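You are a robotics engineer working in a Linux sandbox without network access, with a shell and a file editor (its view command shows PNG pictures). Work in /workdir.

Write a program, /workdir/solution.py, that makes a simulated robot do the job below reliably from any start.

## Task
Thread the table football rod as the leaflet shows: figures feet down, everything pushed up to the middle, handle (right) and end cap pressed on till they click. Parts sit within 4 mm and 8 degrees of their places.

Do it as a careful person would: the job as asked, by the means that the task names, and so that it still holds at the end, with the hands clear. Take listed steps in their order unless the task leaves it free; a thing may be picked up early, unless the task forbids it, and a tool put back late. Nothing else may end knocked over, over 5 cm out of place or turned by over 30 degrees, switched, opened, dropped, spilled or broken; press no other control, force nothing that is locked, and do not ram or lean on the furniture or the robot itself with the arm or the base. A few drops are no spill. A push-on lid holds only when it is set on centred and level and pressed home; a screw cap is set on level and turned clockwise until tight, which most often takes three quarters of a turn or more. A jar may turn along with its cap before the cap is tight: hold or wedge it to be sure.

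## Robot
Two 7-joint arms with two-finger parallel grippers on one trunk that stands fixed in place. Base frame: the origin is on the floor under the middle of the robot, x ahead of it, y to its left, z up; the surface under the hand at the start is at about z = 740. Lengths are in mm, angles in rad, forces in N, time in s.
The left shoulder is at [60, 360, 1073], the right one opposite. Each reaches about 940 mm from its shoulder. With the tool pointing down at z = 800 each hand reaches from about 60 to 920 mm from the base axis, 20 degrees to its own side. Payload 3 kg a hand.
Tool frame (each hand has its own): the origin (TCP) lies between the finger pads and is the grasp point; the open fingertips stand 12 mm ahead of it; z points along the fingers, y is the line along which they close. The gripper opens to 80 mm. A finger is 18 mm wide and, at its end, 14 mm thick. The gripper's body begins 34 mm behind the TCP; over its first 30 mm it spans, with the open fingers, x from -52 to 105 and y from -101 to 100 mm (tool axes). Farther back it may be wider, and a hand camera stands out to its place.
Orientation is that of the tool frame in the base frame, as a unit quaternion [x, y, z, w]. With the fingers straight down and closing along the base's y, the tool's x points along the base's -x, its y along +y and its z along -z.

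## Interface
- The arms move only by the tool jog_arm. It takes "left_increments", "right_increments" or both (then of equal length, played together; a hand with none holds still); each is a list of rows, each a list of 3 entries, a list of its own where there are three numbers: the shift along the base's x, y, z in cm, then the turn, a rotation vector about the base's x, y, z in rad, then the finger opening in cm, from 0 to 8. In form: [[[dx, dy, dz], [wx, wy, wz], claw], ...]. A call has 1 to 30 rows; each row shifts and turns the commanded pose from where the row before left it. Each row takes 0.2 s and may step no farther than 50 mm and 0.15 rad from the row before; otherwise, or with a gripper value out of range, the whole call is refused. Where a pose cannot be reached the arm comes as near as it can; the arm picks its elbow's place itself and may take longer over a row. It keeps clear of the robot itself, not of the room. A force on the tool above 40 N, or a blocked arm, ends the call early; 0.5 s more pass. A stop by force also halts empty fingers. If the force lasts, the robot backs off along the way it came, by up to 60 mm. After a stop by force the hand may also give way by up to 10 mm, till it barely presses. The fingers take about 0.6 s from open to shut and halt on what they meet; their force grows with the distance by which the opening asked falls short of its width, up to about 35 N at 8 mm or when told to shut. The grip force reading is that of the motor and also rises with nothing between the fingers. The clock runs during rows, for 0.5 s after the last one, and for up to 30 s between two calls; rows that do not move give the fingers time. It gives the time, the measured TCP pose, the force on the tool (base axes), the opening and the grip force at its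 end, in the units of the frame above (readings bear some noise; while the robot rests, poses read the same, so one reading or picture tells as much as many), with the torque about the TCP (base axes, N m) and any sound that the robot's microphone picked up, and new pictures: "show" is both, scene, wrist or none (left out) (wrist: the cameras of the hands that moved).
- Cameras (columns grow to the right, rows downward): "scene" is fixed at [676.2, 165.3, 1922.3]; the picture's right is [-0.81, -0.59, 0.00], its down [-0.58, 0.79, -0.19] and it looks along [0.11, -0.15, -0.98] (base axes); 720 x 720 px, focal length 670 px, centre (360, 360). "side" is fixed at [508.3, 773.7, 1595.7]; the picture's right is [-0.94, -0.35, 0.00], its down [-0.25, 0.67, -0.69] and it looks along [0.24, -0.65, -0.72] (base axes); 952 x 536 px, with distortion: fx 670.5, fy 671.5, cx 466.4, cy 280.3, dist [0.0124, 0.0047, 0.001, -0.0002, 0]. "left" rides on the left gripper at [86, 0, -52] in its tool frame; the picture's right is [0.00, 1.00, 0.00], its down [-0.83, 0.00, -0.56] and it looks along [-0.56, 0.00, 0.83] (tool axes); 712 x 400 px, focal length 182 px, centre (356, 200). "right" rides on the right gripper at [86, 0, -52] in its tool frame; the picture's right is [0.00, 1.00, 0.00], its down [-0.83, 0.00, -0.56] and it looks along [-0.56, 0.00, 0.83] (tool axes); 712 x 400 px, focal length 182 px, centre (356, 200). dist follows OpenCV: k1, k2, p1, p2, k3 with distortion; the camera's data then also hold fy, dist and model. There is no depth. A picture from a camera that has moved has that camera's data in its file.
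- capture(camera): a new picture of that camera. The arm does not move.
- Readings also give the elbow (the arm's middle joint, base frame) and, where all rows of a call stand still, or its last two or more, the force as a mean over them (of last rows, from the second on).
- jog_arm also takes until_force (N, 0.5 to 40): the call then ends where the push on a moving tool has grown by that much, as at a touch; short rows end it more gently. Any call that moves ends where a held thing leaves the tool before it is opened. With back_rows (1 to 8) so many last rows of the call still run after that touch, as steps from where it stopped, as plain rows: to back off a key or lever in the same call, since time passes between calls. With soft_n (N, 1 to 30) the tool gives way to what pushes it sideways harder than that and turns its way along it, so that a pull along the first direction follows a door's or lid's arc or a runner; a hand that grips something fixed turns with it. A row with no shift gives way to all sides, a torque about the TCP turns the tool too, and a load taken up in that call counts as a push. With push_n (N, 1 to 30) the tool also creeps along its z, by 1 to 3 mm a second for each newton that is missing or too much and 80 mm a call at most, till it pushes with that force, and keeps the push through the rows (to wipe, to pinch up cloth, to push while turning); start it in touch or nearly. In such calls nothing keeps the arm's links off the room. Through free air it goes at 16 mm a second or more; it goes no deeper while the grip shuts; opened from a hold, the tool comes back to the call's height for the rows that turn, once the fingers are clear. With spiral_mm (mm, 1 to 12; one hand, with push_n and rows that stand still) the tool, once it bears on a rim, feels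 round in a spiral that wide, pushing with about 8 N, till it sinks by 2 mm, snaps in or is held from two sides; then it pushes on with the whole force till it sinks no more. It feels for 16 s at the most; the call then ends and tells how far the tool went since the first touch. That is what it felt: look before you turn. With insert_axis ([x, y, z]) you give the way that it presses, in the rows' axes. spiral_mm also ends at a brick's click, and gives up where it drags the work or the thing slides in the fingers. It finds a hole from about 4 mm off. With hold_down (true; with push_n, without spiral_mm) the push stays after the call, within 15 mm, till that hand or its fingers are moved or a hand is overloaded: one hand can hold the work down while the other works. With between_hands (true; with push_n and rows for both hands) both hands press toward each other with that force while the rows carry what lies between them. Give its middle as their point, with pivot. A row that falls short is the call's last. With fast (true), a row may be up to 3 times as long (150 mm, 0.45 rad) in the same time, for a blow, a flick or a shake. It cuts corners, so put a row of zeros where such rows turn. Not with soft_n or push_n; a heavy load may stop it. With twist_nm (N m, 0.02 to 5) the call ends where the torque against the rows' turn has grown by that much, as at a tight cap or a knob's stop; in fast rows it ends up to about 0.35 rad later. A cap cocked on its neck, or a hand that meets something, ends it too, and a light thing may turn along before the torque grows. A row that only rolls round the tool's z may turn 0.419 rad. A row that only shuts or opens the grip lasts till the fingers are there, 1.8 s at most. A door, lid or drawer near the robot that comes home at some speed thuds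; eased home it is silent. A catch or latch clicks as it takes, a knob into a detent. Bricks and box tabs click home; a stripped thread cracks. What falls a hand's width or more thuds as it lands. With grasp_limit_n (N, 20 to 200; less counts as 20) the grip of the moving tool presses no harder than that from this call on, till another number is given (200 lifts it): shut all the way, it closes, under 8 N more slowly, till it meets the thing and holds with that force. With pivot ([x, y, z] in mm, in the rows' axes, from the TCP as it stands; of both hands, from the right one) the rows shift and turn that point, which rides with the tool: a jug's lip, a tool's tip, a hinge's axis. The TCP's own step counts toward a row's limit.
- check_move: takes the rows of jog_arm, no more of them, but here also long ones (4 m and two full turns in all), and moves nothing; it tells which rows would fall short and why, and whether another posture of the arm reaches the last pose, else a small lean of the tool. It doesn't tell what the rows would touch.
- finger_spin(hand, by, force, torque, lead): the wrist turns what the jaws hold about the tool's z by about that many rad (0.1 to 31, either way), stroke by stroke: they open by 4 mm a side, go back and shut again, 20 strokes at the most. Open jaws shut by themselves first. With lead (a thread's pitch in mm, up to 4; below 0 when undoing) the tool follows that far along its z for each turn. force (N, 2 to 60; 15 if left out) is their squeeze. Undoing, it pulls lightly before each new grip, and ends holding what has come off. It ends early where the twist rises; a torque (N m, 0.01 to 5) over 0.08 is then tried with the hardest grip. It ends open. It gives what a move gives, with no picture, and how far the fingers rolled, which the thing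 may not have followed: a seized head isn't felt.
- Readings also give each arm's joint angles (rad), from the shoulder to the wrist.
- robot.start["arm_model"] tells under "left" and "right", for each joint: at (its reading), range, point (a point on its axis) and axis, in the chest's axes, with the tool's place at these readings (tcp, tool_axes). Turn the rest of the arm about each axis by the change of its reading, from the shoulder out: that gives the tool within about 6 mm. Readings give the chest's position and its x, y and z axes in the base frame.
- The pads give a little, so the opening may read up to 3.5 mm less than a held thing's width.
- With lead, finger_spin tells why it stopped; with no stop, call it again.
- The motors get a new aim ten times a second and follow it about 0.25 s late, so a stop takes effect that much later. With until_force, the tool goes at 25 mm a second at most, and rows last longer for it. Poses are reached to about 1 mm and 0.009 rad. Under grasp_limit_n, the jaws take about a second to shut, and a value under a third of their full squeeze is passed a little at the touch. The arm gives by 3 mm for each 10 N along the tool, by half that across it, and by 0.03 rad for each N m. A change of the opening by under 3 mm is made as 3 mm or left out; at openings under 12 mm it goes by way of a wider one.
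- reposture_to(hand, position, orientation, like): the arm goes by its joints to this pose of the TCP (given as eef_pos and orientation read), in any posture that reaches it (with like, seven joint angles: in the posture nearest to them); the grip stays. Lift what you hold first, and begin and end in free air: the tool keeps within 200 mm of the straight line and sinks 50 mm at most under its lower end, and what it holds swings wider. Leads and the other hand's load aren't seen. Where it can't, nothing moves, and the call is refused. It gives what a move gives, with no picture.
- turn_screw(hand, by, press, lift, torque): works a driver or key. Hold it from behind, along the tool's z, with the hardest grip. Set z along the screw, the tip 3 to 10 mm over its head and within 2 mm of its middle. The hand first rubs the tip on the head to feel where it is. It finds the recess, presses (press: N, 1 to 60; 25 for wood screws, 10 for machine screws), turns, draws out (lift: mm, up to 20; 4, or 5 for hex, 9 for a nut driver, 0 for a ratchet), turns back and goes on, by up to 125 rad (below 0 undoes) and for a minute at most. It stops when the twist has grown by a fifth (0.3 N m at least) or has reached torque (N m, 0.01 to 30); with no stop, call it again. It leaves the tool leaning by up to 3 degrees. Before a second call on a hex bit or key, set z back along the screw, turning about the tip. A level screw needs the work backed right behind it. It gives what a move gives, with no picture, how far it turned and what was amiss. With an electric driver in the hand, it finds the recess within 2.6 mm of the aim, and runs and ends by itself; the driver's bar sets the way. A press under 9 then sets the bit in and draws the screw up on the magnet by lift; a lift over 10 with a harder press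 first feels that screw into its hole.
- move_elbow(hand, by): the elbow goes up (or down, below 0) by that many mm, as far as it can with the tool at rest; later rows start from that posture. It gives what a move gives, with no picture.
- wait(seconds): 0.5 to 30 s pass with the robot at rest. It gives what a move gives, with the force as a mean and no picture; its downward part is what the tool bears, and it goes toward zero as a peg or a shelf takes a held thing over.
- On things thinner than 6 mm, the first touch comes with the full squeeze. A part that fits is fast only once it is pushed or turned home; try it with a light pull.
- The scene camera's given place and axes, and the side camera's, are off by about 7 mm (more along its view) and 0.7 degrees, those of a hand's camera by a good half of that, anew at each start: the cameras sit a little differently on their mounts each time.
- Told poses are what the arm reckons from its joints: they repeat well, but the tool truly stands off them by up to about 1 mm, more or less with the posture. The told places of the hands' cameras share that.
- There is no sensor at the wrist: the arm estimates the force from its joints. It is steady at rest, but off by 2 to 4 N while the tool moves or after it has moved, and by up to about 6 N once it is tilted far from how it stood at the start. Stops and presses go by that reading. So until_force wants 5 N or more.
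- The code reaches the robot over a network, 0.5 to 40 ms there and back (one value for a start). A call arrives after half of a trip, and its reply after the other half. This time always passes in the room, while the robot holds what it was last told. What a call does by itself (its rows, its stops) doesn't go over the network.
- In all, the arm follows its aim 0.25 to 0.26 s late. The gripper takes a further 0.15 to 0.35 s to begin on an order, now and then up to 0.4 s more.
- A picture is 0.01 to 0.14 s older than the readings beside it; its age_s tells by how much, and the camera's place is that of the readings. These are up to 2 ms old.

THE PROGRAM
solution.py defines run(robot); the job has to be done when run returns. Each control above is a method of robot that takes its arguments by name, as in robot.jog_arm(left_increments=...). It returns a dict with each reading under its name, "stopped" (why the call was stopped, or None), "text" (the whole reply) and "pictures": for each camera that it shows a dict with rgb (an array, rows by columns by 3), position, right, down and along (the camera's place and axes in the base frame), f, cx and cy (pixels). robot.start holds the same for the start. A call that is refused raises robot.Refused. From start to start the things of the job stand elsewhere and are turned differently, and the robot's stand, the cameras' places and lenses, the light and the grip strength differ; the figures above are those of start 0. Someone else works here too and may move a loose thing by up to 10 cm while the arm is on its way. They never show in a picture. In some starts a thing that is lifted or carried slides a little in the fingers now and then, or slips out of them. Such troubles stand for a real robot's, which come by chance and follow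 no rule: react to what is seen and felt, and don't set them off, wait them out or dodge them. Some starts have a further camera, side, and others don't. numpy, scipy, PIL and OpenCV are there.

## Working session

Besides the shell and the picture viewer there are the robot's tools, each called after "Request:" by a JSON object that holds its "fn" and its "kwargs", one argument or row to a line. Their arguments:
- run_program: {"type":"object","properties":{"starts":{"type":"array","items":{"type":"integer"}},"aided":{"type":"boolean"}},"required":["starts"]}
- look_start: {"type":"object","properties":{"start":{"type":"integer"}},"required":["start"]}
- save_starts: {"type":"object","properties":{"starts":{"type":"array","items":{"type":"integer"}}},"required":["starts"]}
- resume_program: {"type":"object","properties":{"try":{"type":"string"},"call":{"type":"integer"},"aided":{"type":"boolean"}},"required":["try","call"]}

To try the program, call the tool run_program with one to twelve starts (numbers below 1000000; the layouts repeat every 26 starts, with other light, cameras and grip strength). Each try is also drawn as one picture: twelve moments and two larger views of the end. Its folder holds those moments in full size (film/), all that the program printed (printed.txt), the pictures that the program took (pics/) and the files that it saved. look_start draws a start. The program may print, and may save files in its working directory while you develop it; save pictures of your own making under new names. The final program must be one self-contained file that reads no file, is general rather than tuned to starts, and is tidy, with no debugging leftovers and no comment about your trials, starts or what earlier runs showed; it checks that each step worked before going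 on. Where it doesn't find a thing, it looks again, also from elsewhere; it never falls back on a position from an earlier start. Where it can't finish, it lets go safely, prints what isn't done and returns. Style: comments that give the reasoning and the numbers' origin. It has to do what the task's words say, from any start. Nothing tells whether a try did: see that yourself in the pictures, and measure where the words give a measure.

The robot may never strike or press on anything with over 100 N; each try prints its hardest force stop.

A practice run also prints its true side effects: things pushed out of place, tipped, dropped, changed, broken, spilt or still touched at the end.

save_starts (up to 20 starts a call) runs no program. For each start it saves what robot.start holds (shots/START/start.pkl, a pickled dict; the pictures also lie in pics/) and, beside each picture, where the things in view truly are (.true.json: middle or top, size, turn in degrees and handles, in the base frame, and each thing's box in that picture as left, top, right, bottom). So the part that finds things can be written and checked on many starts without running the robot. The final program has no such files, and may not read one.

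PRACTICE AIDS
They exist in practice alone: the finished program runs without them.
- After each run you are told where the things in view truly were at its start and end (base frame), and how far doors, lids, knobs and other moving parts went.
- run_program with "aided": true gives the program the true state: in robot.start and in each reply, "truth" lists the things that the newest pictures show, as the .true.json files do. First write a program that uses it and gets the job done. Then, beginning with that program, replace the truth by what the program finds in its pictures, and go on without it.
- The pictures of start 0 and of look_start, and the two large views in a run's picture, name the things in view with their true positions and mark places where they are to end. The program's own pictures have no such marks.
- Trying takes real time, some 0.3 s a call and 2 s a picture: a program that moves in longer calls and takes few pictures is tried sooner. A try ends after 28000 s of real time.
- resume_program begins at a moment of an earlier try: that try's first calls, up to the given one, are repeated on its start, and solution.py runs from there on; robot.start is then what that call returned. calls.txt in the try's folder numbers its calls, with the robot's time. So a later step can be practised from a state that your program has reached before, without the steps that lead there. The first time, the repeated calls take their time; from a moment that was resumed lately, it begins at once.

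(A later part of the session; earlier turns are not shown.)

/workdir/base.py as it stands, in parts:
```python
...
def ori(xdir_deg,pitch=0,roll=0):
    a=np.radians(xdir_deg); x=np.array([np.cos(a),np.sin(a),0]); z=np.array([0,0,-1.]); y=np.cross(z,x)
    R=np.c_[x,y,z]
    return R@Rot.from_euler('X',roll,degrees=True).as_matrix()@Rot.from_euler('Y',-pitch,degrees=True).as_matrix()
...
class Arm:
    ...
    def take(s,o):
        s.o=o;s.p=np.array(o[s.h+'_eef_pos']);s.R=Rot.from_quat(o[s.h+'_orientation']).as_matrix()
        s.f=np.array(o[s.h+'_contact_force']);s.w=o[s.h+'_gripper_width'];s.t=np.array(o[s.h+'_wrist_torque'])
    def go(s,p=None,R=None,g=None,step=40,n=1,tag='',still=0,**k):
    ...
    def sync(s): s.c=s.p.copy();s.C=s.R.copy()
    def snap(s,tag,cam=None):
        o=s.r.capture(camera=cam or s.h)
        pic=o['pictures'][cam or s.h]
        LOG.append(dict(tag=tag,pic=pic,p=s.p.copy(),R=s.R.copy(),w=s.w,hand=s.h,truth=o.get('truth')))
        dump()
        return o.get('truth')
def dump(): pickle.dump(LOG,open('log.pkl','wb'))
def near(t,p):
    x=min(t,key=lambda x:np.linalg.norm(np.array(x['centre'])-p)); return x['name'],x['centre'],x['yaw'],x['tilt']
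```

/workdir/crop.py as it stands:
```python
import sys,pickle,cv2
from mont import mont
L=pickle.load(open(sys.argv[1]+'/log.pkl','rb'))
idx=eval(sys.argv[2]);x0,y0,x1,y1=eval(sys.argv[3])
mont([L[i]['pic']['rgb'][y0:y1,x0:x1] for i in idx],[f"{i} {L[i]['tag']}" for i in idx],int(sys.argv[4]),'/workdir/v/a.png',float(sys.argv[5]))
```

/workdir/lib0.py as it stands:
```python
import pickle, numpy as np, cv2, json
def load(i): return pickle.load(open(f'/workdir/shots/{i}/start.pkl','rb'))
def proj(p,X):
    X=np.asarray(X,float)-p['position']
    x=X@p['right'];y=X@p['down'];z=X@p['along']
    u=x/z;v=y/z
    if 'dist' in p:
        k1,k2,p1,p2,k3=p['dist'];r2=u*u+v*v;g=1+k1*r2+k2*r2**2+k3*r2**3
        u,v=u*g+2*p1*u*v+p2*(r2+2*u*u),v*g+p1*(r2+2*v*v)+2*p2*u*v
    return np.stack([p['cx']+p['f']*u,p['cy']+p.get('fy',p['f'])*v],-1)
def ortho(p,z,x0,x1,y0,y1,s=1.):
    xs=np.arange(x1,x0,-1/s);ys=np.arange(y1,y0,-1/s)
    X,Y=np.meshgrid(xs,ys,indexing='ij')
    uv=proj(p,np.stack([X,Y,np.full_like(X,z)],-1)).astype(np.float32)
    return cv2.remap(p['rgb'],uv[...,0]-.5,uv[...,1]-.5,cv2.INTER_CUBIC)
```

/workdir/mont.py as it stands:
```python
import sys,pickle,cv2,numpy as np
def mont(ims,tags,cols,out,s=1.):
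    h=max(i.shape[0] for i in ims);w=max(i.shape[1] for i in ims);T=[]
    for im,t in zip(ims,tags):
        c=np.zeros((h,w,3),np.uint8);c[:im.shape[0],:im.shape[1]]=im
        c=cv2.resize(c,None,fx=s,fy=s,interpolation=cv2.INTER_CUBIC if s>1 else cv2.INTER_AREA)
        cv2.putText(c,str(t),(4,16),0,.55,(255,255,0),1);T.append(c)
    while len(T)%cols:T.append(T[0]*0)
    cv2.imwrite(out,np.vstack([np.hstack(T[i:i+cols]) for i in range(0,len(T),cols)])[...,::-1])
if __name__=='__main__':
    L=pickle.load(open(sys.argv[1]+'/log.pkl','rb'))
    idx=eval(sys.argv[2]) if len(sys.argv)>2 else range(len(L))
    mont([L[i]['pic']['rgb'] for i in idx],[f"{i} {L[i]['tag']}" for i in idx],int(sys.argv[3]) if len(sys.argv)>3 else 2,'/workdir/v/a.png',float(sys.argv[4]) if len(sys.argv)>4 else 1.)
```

Request:
{"fn": "run_program", "kwargs": {
  "starts": [2],
  "aided": true
}}

```text
start 2: the program ran to its end; ended at 11 s after 10 calls; force stops 0; side effects: none; picture: runs/011_start2/film.png
truly, at the start (base frame, mm): football figure middle [723.0, -6.0, 800.0], turned -74.0 degrees; spacer tube middle [662.0, -71.0, 759.0], turned -74.0 degrees; football figure middle [739.0, -64.0, 800.0], turned -74.0 degrees; nylon washer middle [754.0, -117.0, 763.0], turned -74.0 degrees; buffer spring middle [694.0, -181.0, 758.0], turned -74.0 degrees; nylon washer middle [767.0, -162.0, 763.0], turned -74.0 degrees; rubber bumper middle [712.0, -246.0, 762.0], turned -74.0 degrees; rod bearing middle [730.0, -306.0, 765.0], turned -74.0 degrees; football figure middle [701.0, 193.0, 800.0], turned -109.0 degrees; spacer tube middle [644.0, 260.0, 759.0], turned -109.0 degrees; football figure middle [721.0, 250.0, 800.0], turned -109.0 degrees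; nylon washer middle [739.0, 302.0, 763.0], turned -109.0 degrees; buffer spring middle [681.0, 369.0, 758.0], turned -109.0 degrees; nylon washer middle [754.0, 346.0, 763.0], turned -109.0 degrees; rubber bumper middle [703.0, 433.0, 762.0], turned -109.0 degrees; rod bearing middle [723.0, 492.0, 765.0], turned -109.0 degrees
truly, at the end (base frame, mm): football figure middle [663.0, -20.0, 800.0], turned -72.0 degrees; spacer tube middle [603.0, -86.0, 759.0], turned -72.0 degrees; football figure middle [680.0, -78.0, 800.0], turned -73.0 degrees; nylon washer middle [697.0, -130.0, 764.0], turned -72.0 degrees; buffer spring middle [639.0, -196.0, 759.0], turned -72.0 degrees; nylon washer middle [711.0, -175.0, 764.0], turned -72.0 degrees; rubber bumper middle [658.0, -261.0, 763.0], turned -72.0 degrees; rod bearing middle [677.0, -320.0, 766.0], turned -72.0 degrees; football figure middle [701.0, 193.0, 800.0], turned -109.0 degrees; spacer tube middle [644.0, 260.0, 759.0], turned -109.0 degrees; football figure middle [721.0, 250.0, 800.0], turned -109.0 degrees; nylon washer middle [739.0, 302.0, 763.0], turned -109.0 degrees; buffer spring middle [681.0, 369.0, 758.0], turned -109.0 degrees; nylon washer middle [754.0, 346.0, 763.0], turned -109.0 degrees; rubber bumper middle [703.0, 433.0, 762.0], turned -109.0 degrees; rod bearing middle [723.0, 492.0, 765.0], turned -109.0 degrees
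16 [723.  -6.   0.] [ 27.5 -96.1   0. ] [96.1 27.5  0. ]
touch t=5.9 c=[ 690.2 -181.8  760.5] p=[ 689.9 -182.2  760.5] f=[ 0.6 -0.3  0.9] tq=[15.  4.  6.] w=63.0 gf=0.1 ['stopped in row 9 (right hand): the force on the tool changed by as much as ']
8 [ 655.6 -191.8  760.4] [5.2 1.7 7.4] None
('buffer spring', [674.0, -186.0, 759.0], -74.0, 4) ('football figure', [703.0, -11.0, 800.0], -74.0, 0)
16 [ 617.6 -203.1  760.5] [ 4.8  0.3 18.1] None
('buffer spring', [637.0, -196.0, 759.0], -72.0, 6) ('football figure', [662.0, -20.0, 800.0], -72.0, 0)
[[663.0, -20.0, 800.0], [603.0, -86.0, 759.0], [680.0, -78.0, 800.0], [697.0, -130.0, 764.0], [639.0, -196.0, 759.0], [711.0, -175.0, 764.0], [658.0, -261.0, 763.0], [677.0, -320.0, 766.0]]
```

```bash
cd /workdir && python3 -c "
from lib0 import *
from mont import mont
ims=[ortho(load(i)['pictures']['scene'],748,500,960,-520,640,.33) for i in range(40)]
mont(ims,range(40),4,'v/a.png')
"
```

```text
(no output)
```

View /workdir/v/a.png

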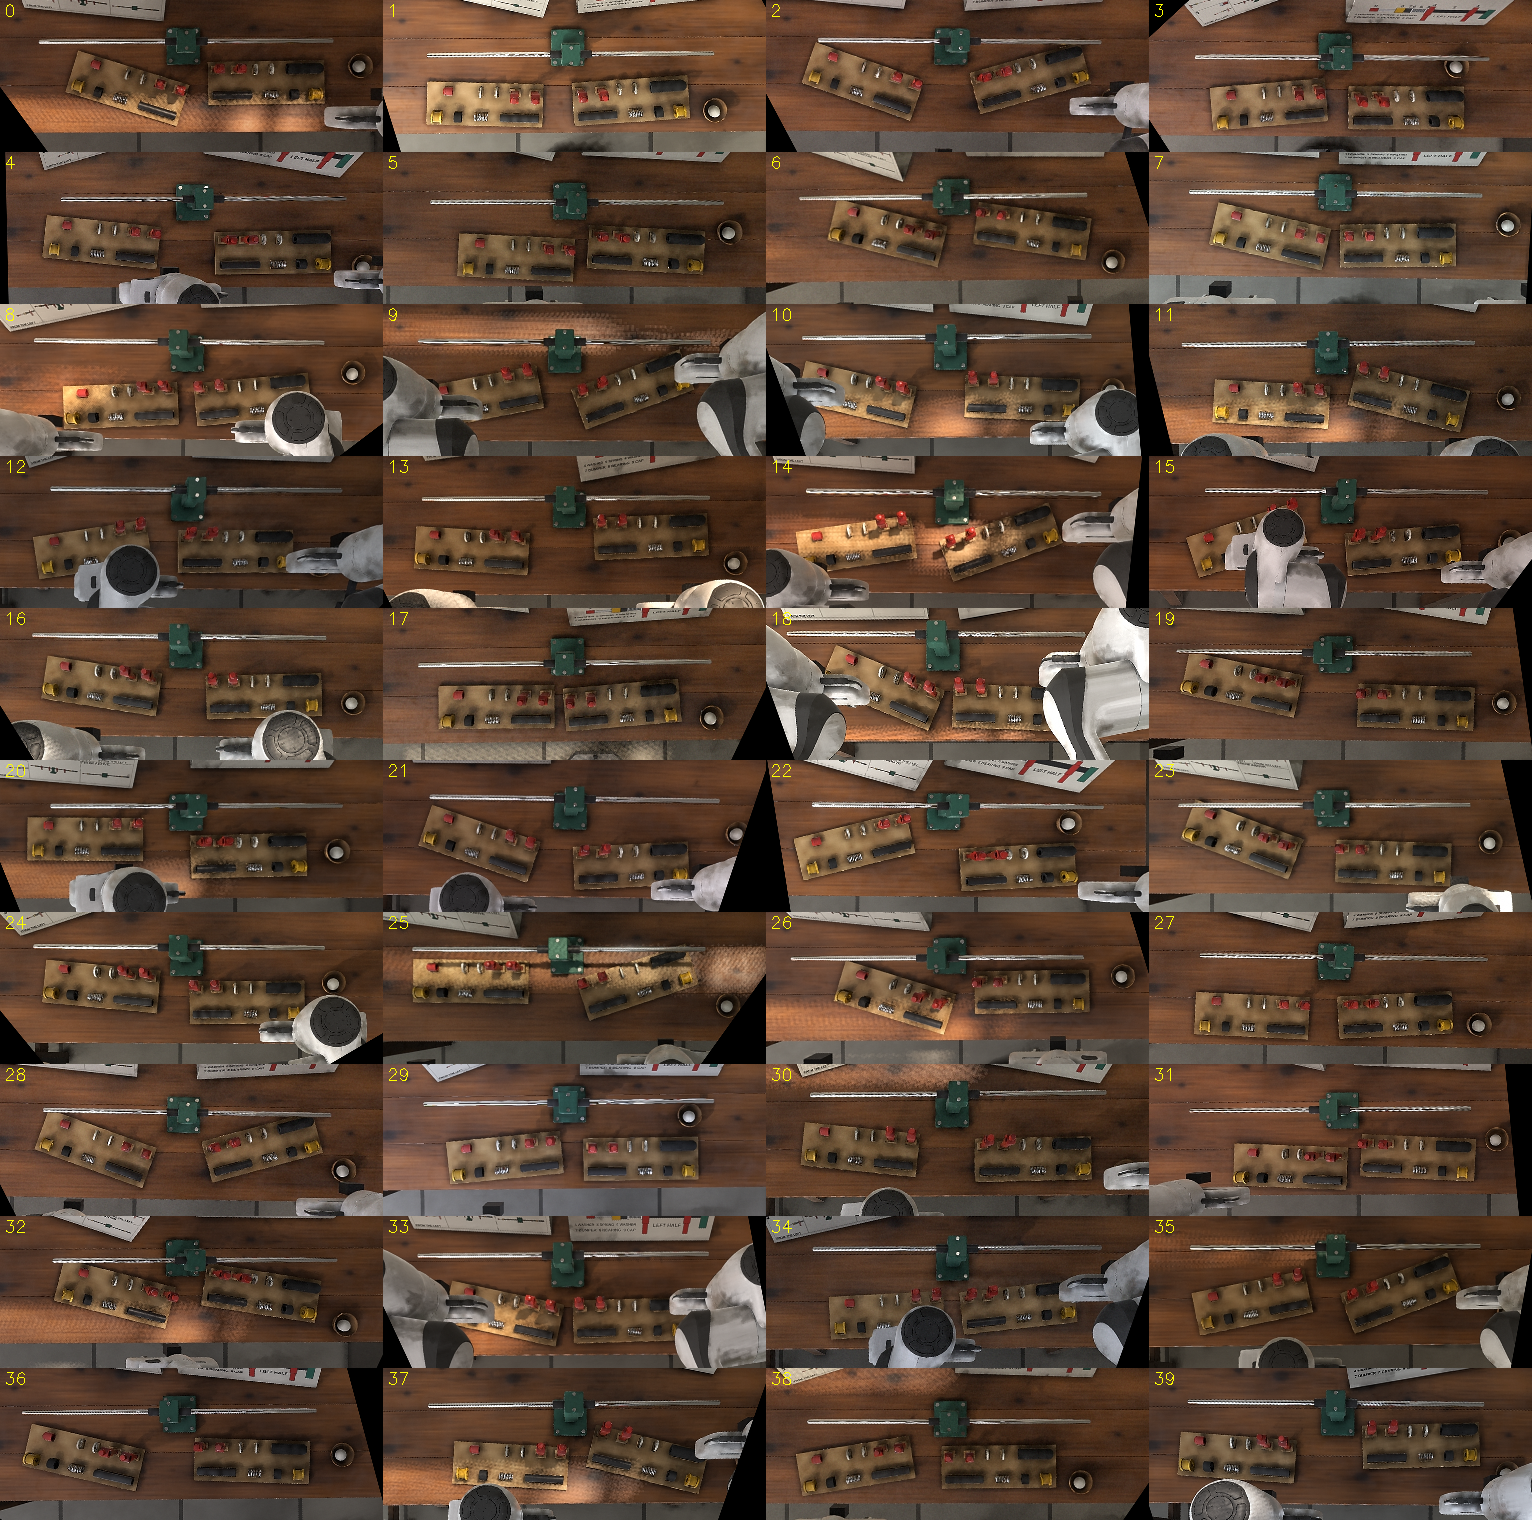

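```bash
cd /workdir && df -h . | tail -1; ls runs/011_start2/pics; cat runs/011_start2/pics/*right.json | head -c 700; cat runs/011_start2/calls.txt | cut -c1-150; python3 -c "
from lib0 import *
import numpy as np
for i in range(0,40,3):
    d=load(i);print(i,d['left_eef_pos'],d['right_eef_pos'],d['left_orientation'],d['chest position'],list(d['pictures']),[round(p['f']) for p in d['pictures'].values()])
print(d['pictures']['left'].keys()); print(d['arm_model']['left']['range'])
"
```

```text
/dev/vda        252G  1.9G   80G   3% /
000_left.json
000_left.png
000_right.json
000_right.png
000_scene.json
000_scene.png
000_side.json
000_side.png
003_right.json
003_right.png
007_right.json
007_right.png
009_right.json
009_right.png
012_scene.json
012_scene.png
{"position": [544.6, -176.1, 1213.9], "right": [-0.0009, 1.0, 0.0002], "down": [0.8266, 0.0007, 0.5627], "along": [0.5627, 0.0007, -0.8266], "f": 182.1, "cx": 356.0, "cy": 200.0, "age_s": 0.031}{"position": [607.0, -205.9, 841.4], "right": [-0.2758, 0.9612, -0.0009], "down": [0.7942, 0.2284, 0.563], "along": [0.5414, 0.1546, -0.8264], "f": 182.1, "cx": 356.0, "cy": 200.0, "age_s": 0.053}{"position": [572.0, -215.6, 811.8], "right": [-0.2749, 0.9615, 0.0002], "down": [0.7887, 0.2253, 0.572], "along": [0.5498, 0.1574, -0.8203], "f": 182.1, "cx": 356.0, "cy": 200.0, "age_s": 0.042}{"position": [534.2, -227.1, 811.9], "right": [-0.2787, 0.9604, 0.0003], "down": [0.7872, 0.2282, 0.5729], "along":1 2.1 s jog_arm
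2 3.5 s jog_arm
3 3.5 s capture
4 5.9 s jog_arm
5 8.1 s jog_arm
6 8.1 s capture
7 10.2 s jog_arm
8 10.2 s capture
9 11.4 s jog_arm
10 11.4 s capture
0 [507.3, 207.5, 1112.0] [634.8, -251.4, 1149.9] [0.0, 1.0, 0.0, 0.0] [0.1, 0.1, 1072.8] ['scene', 'right', 'left', 'side'] [670, 182, 182, 670]
3 [634.0, 235.2, 1125.0] [619.3, -192.4, 1156.9] [-0.001, 1.0, 0.0, 0.0] [-0.1, 0.0, 1073.1] ['scene', 'right', 'left', 'side'] [681, 182, 182, 739]
6 [542.2, 222.8, 1055.0] [552.2, -269.2, 1059.9] [-0.001, 1.0, 0.0, 0.0] [-0.1, 0.1, 1073.0] ['scene', 'right', 'left', 'side'] [677, 182, 182, 682]
9 [577.5, 340.6, 1121.9] [644.9, -228.2, 1149.5] [0.0, 1.0, 0.0, 0.0] [-0.1, 0.1, 1073.0] ['scene', 'right', 'left', 'side'] [664, 182, 182, 625]
12 [520.4, 281.7, 1091.0] [570.6, -132.6, 1102.4] [0.0, 1.0, 0.0, 0.0] [0.1, -0.1, 1072.9] ['scene', 'right', 'left', 'side'] [644, 182, 182, 739]
15 [541.5, 316.8, 1127.9] [529.4, -179.9, 1067.0] [0.0, 1.0, 0.0, 0.0] [-0.0, 0.1, 1072.9] ['scene', 'right', 'left', 'side'] [921, 182, 182, 610]
18 [566.9, 268.2, 1090.3] [585.5, -256.9, 1140.7] [-0.001, 1.0, 0.0, -0.001] [-0.3, -0.1, 1073.0] ['scene', 'right', 'left', 'side'] [702, 182, 182, 604]
21 [495.6, 290.6, 1117.5] [540.6, -155.1, 1072.1] [-0.001, 1.0, 0.001, 0.0] [-0.1, 0.1, 1073.1] ['scene', 'right', 'left', 'side'] [771, 182, 182, 579]
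24 [463.7, 276.5, 1067.4] [567.3, -242.1, 1102.8] [-0.001, 1.0, 0.0, 0.0] [0.0, 0.1, 1073.0] ['scene', 'right', 'left', 'side'] [746, 182, 182, 657]
27 [479.1, 198.8, 1088.4] [516.3, -228.3, 1132.4] [-0.001, 1.0, -0.001, 0.0] [-0.1, 0.0, 1072.8] ['scene', 'right', 'left', 'side'] [695, 182, 182, 739]
30 [457.7, 251.9, 1079.0] [532.8, -231.9, 1139.1] [0.001, 1.0, 0.0, 0.001] [0.0, 0.1, 1073.0] ['scene', 'right', 'left', 'side'] [624, 182, 182, 530]
33 [586.1, 270.3, 1136.2] [614.9, -272.9, 1069.9] [-0.001, 1.0, 0.0, 0.0] [0.1, -0.1, 1073.2] ['scene', 'right', 'left', 'side'] [773, 182, 182, 543]
36 [554.5, 312.6, 1155.8] [545.8, -213.9, 1156.3] [0.0, 1.0, 0.0, 0.0] [-0.1, 0.1, 1073.1] ['scene', 'right', 'left', 'side'] [687, 182, 182, 739]
39 [480.9, 184.5, 1139.7] [517.1, -238.8, 1097.9] [0.001, 1.0, -0.001, 0.001] [0.1, 0.0, 1073.0] ['scene', 'right', 'left', 'side'] [694, 182, 182, 739]
dict_keys(['position', 'right', 'down', 'along', 'f', 'cx', 'cy', 'age_s', 'rgb'])
[[-2.86234, 2.86234], [-1.72788, 1.72788], [-2.86234, 2.86234], [0.10472, 3.03687], [-2.86234, 2.86234], [-0.57596, 3.12414], [-3.64774, 2.07694]]
```

```bash
cd /workdir && cat > e8.py <<'EOF'
Z=np.array([0,0,1.])
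def frame(t,k):
    P=np.array([x['centre'] for x in t[8*k:8*k+8]])
    ax=(P[5]-P[0])+(P[7]-P[1]);ax[2]=0;ax/=np.linalg.norm(ax);n=np.array([-ax[1],ax[0],0])*(1 if k==0 else -1);o=P[0]*[1,1,0]
    return o,ax,n
def az(v): return np.degrees(np.arctan2(v[1],v[0]))
def alltruth(a,tag):
    t=a.snap(tag,'scene'); return t
def drag(a,cur,new):
    (o,s,n),(o2,s2,n2)=cur,new
    c=o+160*s-80*n;c2=o2+160*s2-80*n2
    R=ori(az(-n));R2=ori(az(-n2))
    a.go([c[0],c[1],900],R,g=63); a.go(c+[0,0,785],step=30)
    a.go(c+[0,0,752],step=4,until_force=6,tag='touch')
    w=Rot.from_matrix(R2@R.T).as_rotvec();N=int(max(np.ceil(np.linalg.norm(c2-c)/6),np.ceil(abs(w[2])/.025)))
    N=min(N,27)
    rows=[[[0,0,0],[0,0,0],6.3]]*3+[[list((c2-c)/N/10),list(w/N),6.3]]*N
    r=a.r.jog_arm(**{a.h+'_increments':rows},push_n=20);a.take(r);a.sync();print('drag',c,c2,a.p,a.f,r['stopped'])
    a.go([a.c[0],a.c[1],900],R2)
def half(robot,a,k):
    sg=-1 if k==0 else 1
    a.go([600,80+sg*200,1000],ori(180),still=1);t=a.snap('over')
    a.go([660,80+sg*240,930],ori(180),still=1);a.snap('over2')
    home=frame(t,k);o,s,n=home;mid=o+146*s-38*n
    s2=np.array([0,sg,0.]);n2=np.array([1.,0,0]);o2=np.array([688,mid[1]-sg*146,0])
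    for it in range(3):
        o,s,n=frame(t,k);print('board',o,az(s))
        if max(o[0],(o+280*s)[0])<696: break
        drag(a,(o,s,n),(o2,s2,n2))
        a.go([620,o2[1]+sg*146,950],ori(180),still=1);t=a.snap('board')
    tip=80+sg*400;Rr=ori(90*sg)
    a.go([700,tip,950],Rr,g=0);a.go([820,tip-sg*20,900],still=1);a.snap('rod');a.go([820,tip-sg*20,865],step=4,until_force=5,tag='top');a.go([820,tip-sg*20,920])
    a.go([680,tip,950])
    parts=[('fig',0,0,820,12,24,26),('tube',10,-76,758.5,23,116,21),('fig',60,0,820,12,24,26),('washer',115,0,763.5,2.5,5,31),('spring',160,-76,758.5,20,40,21),('washer',162,0,763.5,2.5,5,31),('bumper',229,-76,762.5,12,22,29),('bearing',302,-76,765.5,27,30,35)]
    parts.append(('handle',260,0,761.5,53,108,33) if k==0 else ('cap',266,0,760.5,19,30,25))
    y=58
    for i,(name,ss,nn,z,lead,L,D) in enumerate(parts):
        c=o+ss*s+nn*n;zg=824 if name=='fig' else 766.5
        a.go(c+[0,0,920],ori(az(s)),g=D+16)
        a.go(c+[0,0,zg+(70 if name=='fig' else 60)],step=30,still=1);t=a.snap(f'hover {i}')
        if i<8:
            e=c+Z*z+(35*s if name=='tube' else -12*s if name=='bearing' else -20*Z if name=='fig' else 0);q=near(t,e);print(i,name,'hover err',np.array(q[1])-e,q[2:])
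            if np.linalg.norm(np.array(q[1])-e)>8: print('MOVED');a.snap('moved','scene');return False
        a.go(c+[0,0,zg+25],step=30); a.go(c+[0,0,zg],step=10,until_force=8,still=1)
        a.go(g=0,n=3,grasp_limit_n=20 if name=='bumper' else 200,tag='grip'); up=a.p[2]-z
        a.go(c+[0,0,zg+20],step=10); zc=935 if i<2 else 900 if i==2 else 865
        a.go(c+[0,0,zc])
        R=ori(90*sg,0,20 if name=='tube' and k==0 else 0);off=-R[:,2]*up
        def at(d): return np.array([820,80+sg*(d+lead),855])+off
        a.go([760,at(418)[1],zc],R); a.go(at(415),step=25,still=2);t=a.snap(f'held {i}')
        if i<8:
            q=near(t,a.p);e=at(415-lead+L/2)-off-(20.5*Z if name=='fig' else 0);print(i,name,'held err',np.array(q[1])-e,q[2:],'w',a.w)
        if a.w<5: print('LOST');a.snap('lost','scene');a.go([650,at(418)[1],1000],ori(180));a.snap('lost');return False
        o_=a.go(at(380),step=4,until_force=12,tag='thread')
        if o_['stopped']: a.snap('stuck');return False
        if i==8:
            for j in range(9):
                o_=a.go(a.c-[0,sg*8,0],step=2,until_force=30,tag='press',still=1)
                if o_['stopped'] or 'heard' in o_['text']: break
            a.snap('pressed')
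        else:
            end=y if i else 190
            a.go(at(max(end+12,200-lead)),step=20,tag='slide')
            if i: a.go(at(end-6),step=5,until_force=8,tag=f'home {at(end)[1]}')
            y+=L
        a.go(g=D+14,n=3)
        a.go(a.c-R[:,2]*70);
        if i in(2,7,8): a.snap(f'placed {i}')
        a.go([700,a.c[1],a.c[2]])
    a.go([620,o2[1]+sg*146,950],ori(180),still=1);a.snap('empty')
    if it: drag(a,(o,s,n),home)
    a.go([620,o2[1]+sg*146,950],ori(180),still=1);a.snap('back')
    a.go([450,sg*420,1050],ori(180))
    return True
def run(robot):
    a=Arm(robot,'right');b=Arm(robot,'left')
    b.go([450,420,1050],ori(180))
    half(robot,a,0) or a.go([450,-420,1050],ori(180),g=80)
    half(robot,b,1)
    b.snap('end','scene')
EOF
python3 - <<'EOF'
s=open('/workdir/base.py').read()
s=s.replace("""LOG.append(dict(tag=tag,pic=pic,p=s.p.copy(),R=s.R.copy(),w=s.w,hand=s.h,truth=o.get('truth')))
        dump()""","""with open('log.pkl','ab') as f: pickle.dump(dict(tag=tag,pic=pic,p=s.p.copy(),R=s.R.copy(),w=s.w,hand=s.h,truth=o.get('truth')),f)""")
open('/workdir/base.py','w').write(s)
s=open('/workdir/lib0.py').read()
s+='''
def log(run):
    import glob
    d=glob.glob(f'/workdir/runs/{int(run):03d}_*')[0] if not isinstance(run,str) or run.isdigit() else run
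    L=[]
    with open(d+'/log.pkl','rb') as f:
        while True:
            try: x=pickle.load(f)
            except EOFError: break
            L+=x if isinstance(x,list) else [x]
    return L
'''
open('/workdir/lib0.py','w').write(s)
for fn in('mont.py','crop.py'):
    s=open('/workdir/'+fn).read().replace("L=pickle.load(open(sys.argv[1]+'/log.pkl','rb'))","L=__import__('lib0').log(sys.argv[1])");open('/workdir/'+fn,'w').write(s)
EOF
cat base.py e8.py > solution.py
```

```text
(no output)
```

Request:
{"fn": "run_program", "kwargs": {
  "starts": [25],
  "aided": true
}}

```text
start 25: the program ran to its end; ended at 111 s after 84 calls; force stops 0; side effects: rod left player is still touched; picture: runs/012_start25/film.png
truly, at the start (base frame, mm): football figure middle [731.0, 22.0, 800.0], turned -72.0 degrees; spacer tube middle [672.0, -44.0, 759.0], turned -72.0 degrees; football figure middle [749.0, -35.0, 800.0], turned -72.0 degrees; nylon washer middle [766.0, -87.0, 763.0], turned -72.0 degrees; buffer spring middle [708.0, -154.0, 758.0], turned -72.0 degrees; nylon washer middle [781.0, -132.0, 763.0], turned -72.0 degrees; rubber bumper middle [730.0, -218.0, 762.0], turned -72.0 degrees; rod bearing middle [749.0, -277.0, 765.0], turned -72.0 degrees; football figure middle [780.0, 221.0, 800.0], turned -91.0 degrees; spacer tube middle [704.0, 267.0, 759.0], turned -91.0 degrees; football figure middle [781.0, 281.0, 800.0], turned -91.0 degrees; nylon washer middle [781.0, 336.0, 763.0], turned -91.0 degrees; buffer spring middle [706.0, 382.0, 758.0], turned -91.0 degrees; nylon washer middle [782.0, 383.0, 763.0], turned -91.0 degrees; rubber bumper middle [707.0, 450.0, 762.0], turned -91.0 degrees; rod bearing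 middle [708.0, 512.0, 765.0], turned -91.0 degrees
truly, at the end (base frame, mm): football figure middle [757.0, -381.0, 751.0], turned -44.0 degrees; spacer tube middle [620.0, -36.0, 759.0], turned -90.0 degrees; football figure middle [695.0, -50.0, 800.0], turned -90.0 degrees; nylon washer middle [696.0, -105.0, 763.0], turned -90.0 degrees; buffer spring middle [619.0, -151.0, 759.0], turned -90.0 degrees; nylon washer middle [696.0, -152.0, 763.0], turned -90.0 degrees; rubber bumper middle [620.0, -219.0, 763.0], turned -90.0 degrees; rod bearing middle [620.0, -281.0, 766.0], turned -90.0 degrees; football figure middle [815.0, 492.0, 835.0], turned -90.0 degrees; spacer tube middle [633.0, 270.0, 759.0], turned -83.0 degrees; football figure middle [705.0, 295.0, 800.0], turned -83.0 degrees; nylon washer middle [699.0, 349.0, 763.0], turned -83.0 degrees; buffer spring middle [618.0, 384.0, 759.0], turned -83.0 degrees; nylon washer middle [693.0, 396.0, 763.0], turned -83.0 degrees; rubber bumper middle [608.0, 452.0, 763.0], turned -83.0 degrees; rod bearing middle [601.0, 513.0, 766.0], turned -83.0 degrees
0.5] [ 4.7 -2.8 21.8] None
board [695.   9.   0.] -89.43691464480467
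touch t=19.9 c=[ 616.6 -151.8  760.3] p=[ 611.6 -152.   760.3] f=[ 0.4 -0.4 -1.4] tq=[24. -7.  2.] w=62.9 gf=0.1 ['stopped in row 5 (right hand): the force on the tool changed by as much as ']
drag [ 616.6 -151.8    0. ] [ 608.  -142.6    0. ] [ 610.8 -145.2  760.4] [11.4 -8.2 16.6] None
board [695.  10.   0.] -89.85922441224092
top t=30.5 c=[ 820.  -300.   874.6] p=[ 812.8 -297.3  874.6] f=[-0.9 -1.   0.6] tq=[ 11. -19.  10.] w=0.0 gf=29.2 ['stopped in row 6 (right hand): the force on the tool changed by as much as ']
0 fig hover err [0. 0. 0.] (-90.0, 0)
grip t=41.6 c=[695.  10. 824.] p=[687.8  13.2 824.4] f=[-0.3 -0.1  1.2] tq=[12. -6. 12.] w=25.5 gf=40.9 []
0 fig held err [-6.   0.   0.5] (-90.0, 6) w 25.5
thread t=49.9 c=[ 820.  -328.7  859.4] p=[ 812.8 -328.7  859.1] f=[-1.5 -1.3  1.4] tq=[  9. -19.  10.] w=25.5 gf=40.4 ['stopped in row 7 (right hand): the force on the tool changed by as much as ']
board [780. 221.   0.] 89.15540595458043
touch t=61.2 c=[702.4 382.2 760. ] p=[702.  381.8 760. ] f=[ 2.5  0.5 -0.4] tq=[-3. 21.  3.] w=62.9 gf=0.1 ['stopped in row 9 (left hand): the force on the tool changed by as much as w']
drag [702.4 382.2   0. ] [608.  381.5   0. ] [613.6 382.3 759.9] [ 7.2  0.4 20.9] None
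board [715. 236.   0.] 97.61322176596661
touch t=72.2 c=[614.5 384.  760.3] p=[608.5 383.7 760.3] f=[-0.2 -1.  -0.3] tq=[37. -9. 21.] w=62.9 gf=0.0 ['stopped in row 6 (left hand): the force on the tool changed by as much as w']
drag [614.5 384.    0. ] [608.  381.5   0. ] [608.5 381.9 759.8] [ 8.5  0.6 18.8] None
board [713. 235.   0.] 97.05518606109669
touch t=80.9 c=[614.  384.  760.3] p=[607.6 383.3 760.3] f=[0.9 2.2 0.5] tq=[-1. 23.  0.] w=62.9 gf=0.1 ['stopped in row 6 (left hand): the force on the tool changed by as much as w']
drag [614. 384.   0.] [608.  381.5   0. ] [607.8 381.3 760.1] [ 9.2 -0.8 19.1] None
top t=91.9 c=[820.  460.  874.1] p=[813.6 460.  874.1] f=[-0.4 -1.1  0.1] tq=[ 22. -10.  -8.] w=0.0 gf=30.2 ['stopped in row 6 (left hand): the force on the tool changed by as much as w']
0 fig hover err [0. 0. 0.] (-83.0, 0)
grip t=103.4 c=[713. 235. 824.] p=[706.9 235.  823.9] f=[-0.1 -0.3 -0.6] tq=[ 3.  7. 30.] w=25.5 gf=41.1 []
0 fig held err [-5.  -1.   0.5] (-90.0, 5) w 25.5
thread t=111.1 c=[820.  492.8 858.9] p=[813.3 492.8 858.3] f=[ 0.9  1.9 -1.6] tq=[12. 17. -4.] w=25.5 gf=41.0 ['stopped in row 7 (left hand): the force on the tool changed by as much as w']
```

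```bash
cd /workdir && head -8 runs/012_start25/printed.txt | cut -c1-200; python3 mont.py 12 '[0,1,2,8,9,10]' 2 1.0; python3 -c "
from lib0 import *
for i,l in enumerate(log(12)): print(i,l['tag'],l['p'],len(l['truth']))"
```

```text
board [731.  22.   0.] -71.83195505162055
touch t=9.1 c=[ 704.9 -155.   760.3] p=[ 704.9 -155.3  760.3] f=[-0.6 -0.1  1.6] tq=[  8. -15.  31.] w=62.9 gf=0.1 ['stopped in row 8 (right hand): the force on the tool changed by as much as ']
drag [ 704.9 -155.     0. ] [ 608.  -142.6    0. ] [ 613.3 -142.7  760.5] [ 4.7 -2.8 21.8] None
board [695.   9.   0.] -89.43691464480467
touch t=19.9 c=[ 616.6 -151.8  760.3] p=[ 611.6 -152.   760.3] f=[ 0.4 -0.4 -1.4] tq=[24. -7.  2.] w=62.9 gf=0.1 ['stopped in row 5 (right hand): the force on the tool changed by as much as ']
drag [ 616.6 -151.8    0. ] [ 608.  -142.6    0. ] [ 610.8 -145.2  760.4] [11.4 -8.2 16.6] None
board [695.  10.   0.] -89.85922441224092
top t=30.5 c=[ 820.  -300.   874.6] p=[ 812.8 -297.3  874.6] f=[-0.9 -1.   0.6] tq=[ 11. -19.  10.] w=0.0 gf=29.2 ['stopped in row 6 (right hand): the force on the tool changed by as much as ']
0 over [ 599.4 -120.   999.6] 16
1 over2 [ 659.7 -160.2  929.5] 16
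2 board [ 614.6 -128.9  937.7] 16
3 board [ 611.5 -126.1  939.9] 16
4 rod [ 813.  -297.2  889.6] 16
5 hover 0 [688.3  13.5 893.7] 16
6 held 0 [ 812.3 -343.9  858.9] 16
7 stuck [ 812.8 -328.7  859.1] 16
8 over [599.6 280.3 999.9] 16
9 over2 [659.3 320.5 930.2] 16
10 board [613.6 367.1 938.1] 16
11 board [613.3 366.3 939.9] 16
12 board [613.7 367.  938.5] 16
13 rod [814.  460.4 888.8] 16
14 hover 0 [707.  235.4 893.6] 16
15 held 0 [813.6 506.5 859.1] 16
16 stuck [813.3 492.8 858.3] 16
17 end [813.3 492.8 858.3] 16
```

View /workdir/v/a.png

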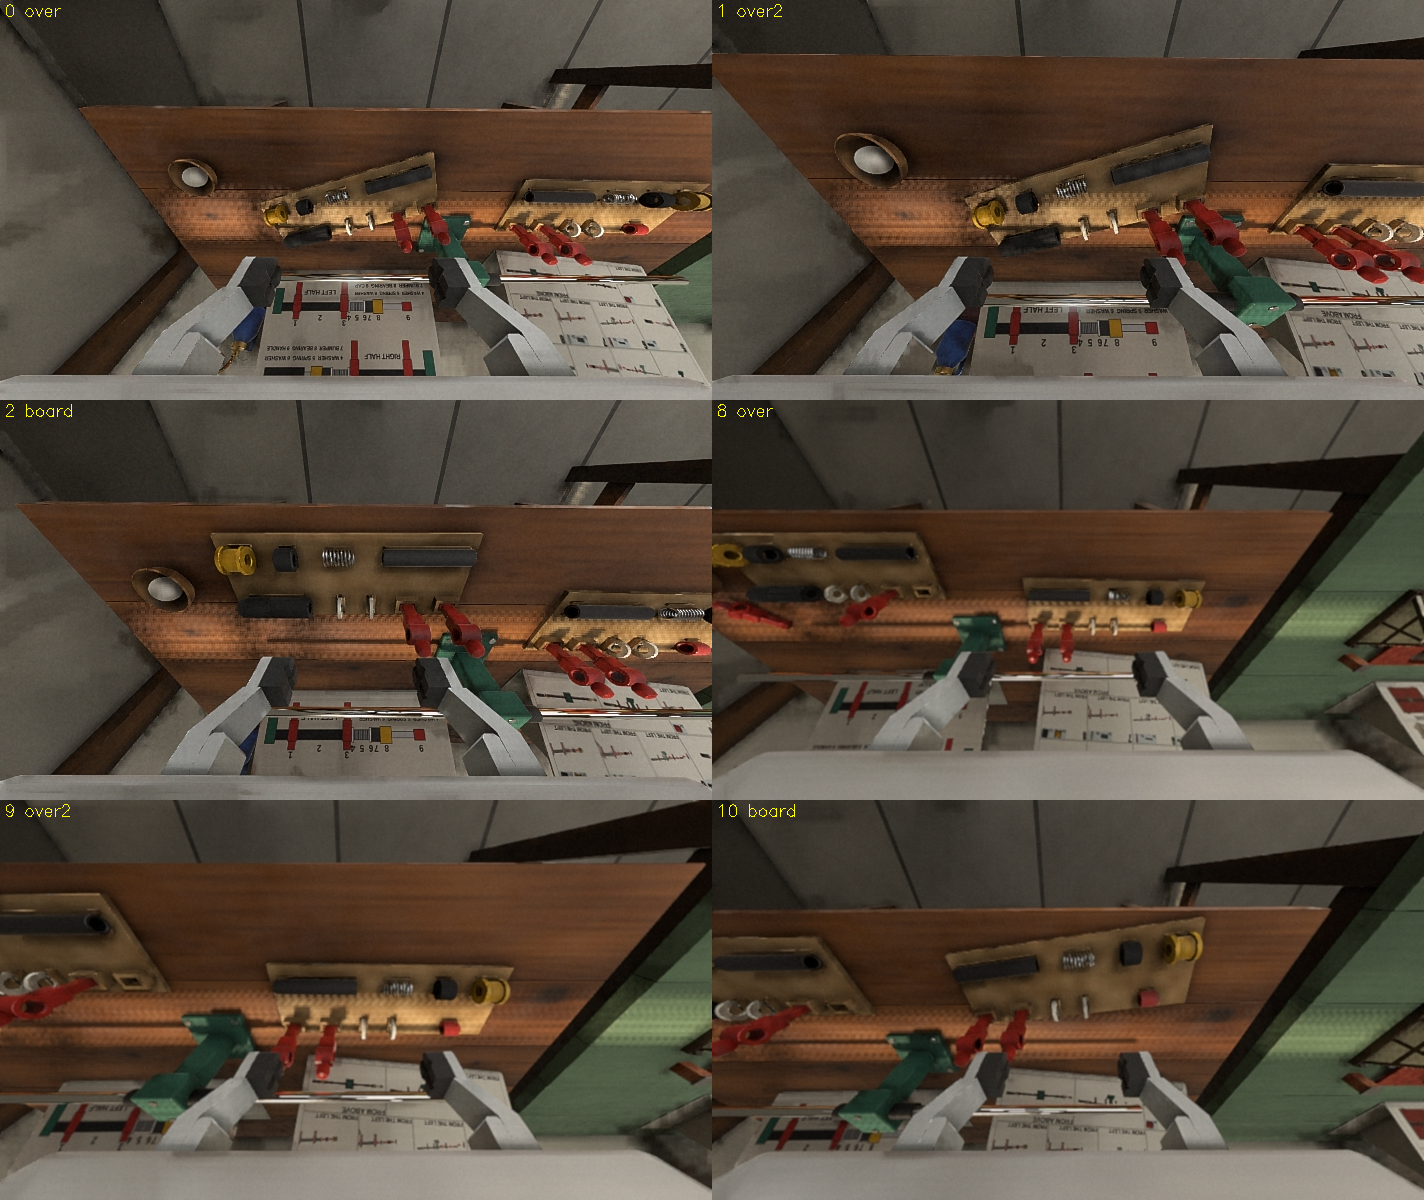

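```bash
cd /workdir && python3 - <<'EOF'
s=open('e8.py').read()
a=s.index('def drag');b=s.index('def half')
s=s[:a]+'''def drag(a,cur,new):
    (o,s,n),(o2,s2,n2)=cur,new
    c=o+140*s-46*n;c2=o2+140*s2-46*n2
    c2=c2+(c2-c)/np.linalg.norm(c2-c)*7
    R=ori(az(-n),PITCH);R2=ori(az(-n2),PITCH)
    a.go([c[0]-20,c[1],900],R,g=80); a.go(c+[0,0,785],step=30)
    a.go(c+[0,0,752],step=4,until_force=6,tag='touch')
    w=Rot.from_matrix(R2@R.T).as_rotvec();N=int(max(np.ceil(np.linalg.norm(c2-c)/6),np.ceil(abs(w[2])/.025)))
    N=min(N,26)
    rows=[[[0,0,0],[0,0,0],8]]*4+[[list((c2-c)/N/10),list(w/N),8]]*N
    r=a.r.jog_arm(**{a.h+'_increments':rows},push_n=24);a.take(r);a.sync();print('drag',c,c2,a.p,a.f,a.t*100,np.degrees(Rot.from_matrix(a.R@R2.T).as_rotvec()),r['stopped'])
    a.go(a.c+[0,0,45],step=15,still=2);a.sync()
    a.go([a.c[0]-20,a.c[1],900],R2,still=2);a.sync()
PITCH=6
'''+s[b:]
s=s.replace("o2=np.array([688,","o2=np.array([682,").replace("<696: break","<698: break")
open('e8.py','w').write(s)
EOF
python3 -c "
from kin import ori
print(ori(180,6))"; cat base.py e8.py > solution.py
```

```text
[[-9.94521895e-01  1.22464680e-16  1.04528463e-01]
 [ 1.21793806e-16  1.00000000e+00 -1.28010448e-17]
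 [-1.04528463e-01  0.00000000e+00 -9.94521895e-01]]
```

Request:
{"fn": "run_program", "kwargs": {
  "starts": [25],
  "aided": true
}}

```text
start 25: the program ran to its end; ended at 371 s after 269 calls; force stops 0; side effects: rod left bumper is still touched; picture: runs/013_start25/film.png
truly, at the start (base frame, mm): football figure middle [731.0, 22.0, 800.0], turned -72.0 degrees; spacer tube middle [672.0, -44.0, 759.0], turned -72.0 degrees; football figure middle [749.0, -35.0, 800.0], turned -72.0 degrees; nylon washer middle [766.0, -87.0, 763.0], turned -72.0 degrees; buffer spring middle [708.0, -154.0, 758.0], turned -72.0 degrees; nylon washer middle [781.0, -132.0, 763.0], turned -72.0 degrees; rubber bumper middle [730.0, -218.0, 762.0], turned -72.0 degrees; rod bearing middle [749.0, -277.0, 765.0], turned -72.0 degrees; football figure middle [780.0, 221.0, 800.0], turned -91.0 degrees; spacer tube middle [704.0, 267.0, 759.0], turned -91.0 degrees; football figure middle [781.0, 281.0, 800.0], turned -91.0 degrees; nylon washer middle [781.0, 336.0, 763.0], turned -91.0 degrees; buffer spring middle [706.0, 382.0, 758.0], turned -91.0 degrees; nylon washer middle [782.0, 383.0, 763.0], turned -91.0 degrees; rubber bumper middle [707.0, 450.0, 762.0], turned -91.0 degrees; rod bearing middle [708.0, 512.0, 765.0], turned -91.0 degrees
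truly, at the end (base frame, mm): football figure middle [820.0, 10.0, 834.0], turned -90.0 degrees; spacer tube middle [820.0, -60.0, 854.0], turned -90.0 degrees; football figure middle [820.0, -130.0, 834.0], turned -90.0 degrees; nylon washer middle [820.0, -144.0, 854.0], turned -90.0 degrees; buffer spring middle [820.0, -167.0, 854.0], turned -90.0 degrees; nylon washer middle [820.0, -189.0, 854.0], turned -91.0 degrees; rubber bumper middle [759.0, -188.0, 755.0], turned -94.0 degrees; rod bearing middle [613.0, -276.0, 766.0], turned -89.0 degrees; football figure middle [820.0, 150.0, 834.0], turned -90.0 degrees; spacer tube middle [820.0, 220.0, 854.0], turned -90.0 degrees; football figure middle [820.0, 290.0, 834.0], turned -90.0 degrees; nylon washer middle [820.0, 304.0, 854.0], turned -90.0 degrees; buffer spring middle [820.0, 327.0, 854.0], turned -90.0 degrees; nylon washer middle [820.0, 349.0, 854.0], turned -90.0 degrees; rubber bumper middle [820.0, 486.0, 855.0], turned -90.0 degrees; rod bearing middle [612.0, 512.0, 766.0], turned -91.0 degrees
279.1 c=[820.  302.  858.9] p=[820.3 301.7 858.8] f=[-5.   1.7 -0.8] tq=[16. 11. 11.] w=25.2 gf=40.6 []
home 290.0 t=280.6 c=[820.  289.9 858.9] p=[820.3 289.9 858.8] f=[-2.6  3.6 -0.1] tq=[-12.  -2.  10.] w=25.2 gf=40.6 ['stopped in row 4 (left hand): the force on the tool changed by as much as w']
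3 washer hover err [ 0.6  0.  -0.5] (-91.0, 1)
grip t=292.6 c=[685.4 336.  766.5] p=[687.  335.4 766.2] f=[ 1.9 -0.2 -1.5] tq=[ 7. 16.  2.] w=30.4 gf=41.4 []
3 washer held err [2.  0.5 0. ] (-90.0, 1) w 30.4
thread t=301.5 c=[820.  462.5 857.7] p=[820.4 462.4 857.4] f=[-2.4  1.3 -0.9] tq=[ 19.  10. -14.] w=30.4 gf=40.8 []
slide t=303.6 c=[820.  316.5 857.7] p=[820.2 316.2 857.4] f=[-3.7 -0.1 -0.5] tq=[27.  9.  6.] w=30.4 gf=41.5 []
home 304.5 t=305.2 c=[820.  303.6 857.7] p=[820.1 303.6 857.4] f=[-2.1  4.1  1.5] tq=[-7. 29.  0.] w=30.4 gf=41.2 ['stopped in row 4 (left hand): the force on the tool changed by as much as w']
4 spring hover err [2.  0.1 0.5] (-91.0, 3)
grip t=318.2 c=[610.  381.9 766.5] p=[611.6 381.2 766.6] f=[-0.7  1.3  0.6] tq=[-4. -7. 26.] w=20.0 gf=41.1 []
4 spring held err [2. 1. 0.] (-90.0, 2) w 20.0
thread t=325.6 c=[820.  480.  863.1] p=[820.7 480.  862.6] f=[-4.1  2.3  0. ] tq=[-5. 32. -8.] w=20.0 gf=41.3 []
slide t=327.8 c=[820.  339.  863.1] p=[820.6 338.3 862.5] f=[-5.1  1.8 -0.2] tq=[ 2.  9. 17.] w=20.0 gf=41.1 []
home 327.0 t=329.1 c=[820.  321.  863.1] p=[820.8 325.9 862.5] f=[-5.4  7.9  0.9] tq=[14. 32.  9.] w=20.0 gf=40.6 []
5 washer hover err [2.  0.  0.5] (-91.0, 1)
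grip t=340.3 c=[686.  383.  766.5] p=[687.6 382.7 765.9] f=[ 0.9  0.4 -0.2] tq=[ 6. -2. 13.] w=30.2 gf=40.4 []
5 washer held err [ 2.  -0.5  0. ] (-90.0, 1) w 30.2
thread t=347.3 c=[820.  462.5 857.4] p=[820.4 463.4 856.9] f=[-5.9  2.6  0.7] tq=[ 5.  4. -8.] w=30.2 gf=40.4 []
slide t=349.1 c=[820.  361.5 857.4] p=[820.4 362.2 857. ] f=[-4.6  2.5  1.4] tq=[-1. 13. 13.] w=30.2 gf=41.2 []
home 349.5 t=350.6 c=[820.  349.1 857.4] p=[820.3 349.1 856.8] f=[-1.1  4.2 -0.8] tq=[ 7. 39. 18.] w=30.2 gf=41.4 ['stopped in row 4 (left hand): the force on the tool changed by as much as w']
6 bumper hover err [ 1.2 -0.9  0.5] (-91.0, 2)
grip t=363.9 c=[610.8 450.9 766.5] p=[612.9 451.2 766.1] f=[-0.5  0.8  0.7] tq=[ 12. -12.   8.] w=26.5 gf=19.3 []
6 bumper held err [1. 0. 0.] (-90.0, 0) w 26.5
thread t=371.0 c=[820.  487.2 858.6] p=[820.3 487.2 858.6] f=[-3.3 -0.6  1.4] tq=[12.  3. -2.] w=28.1 gf=25.0 ['stopped in row 8 (left hand): the force on the tool changed by as much as w']
```

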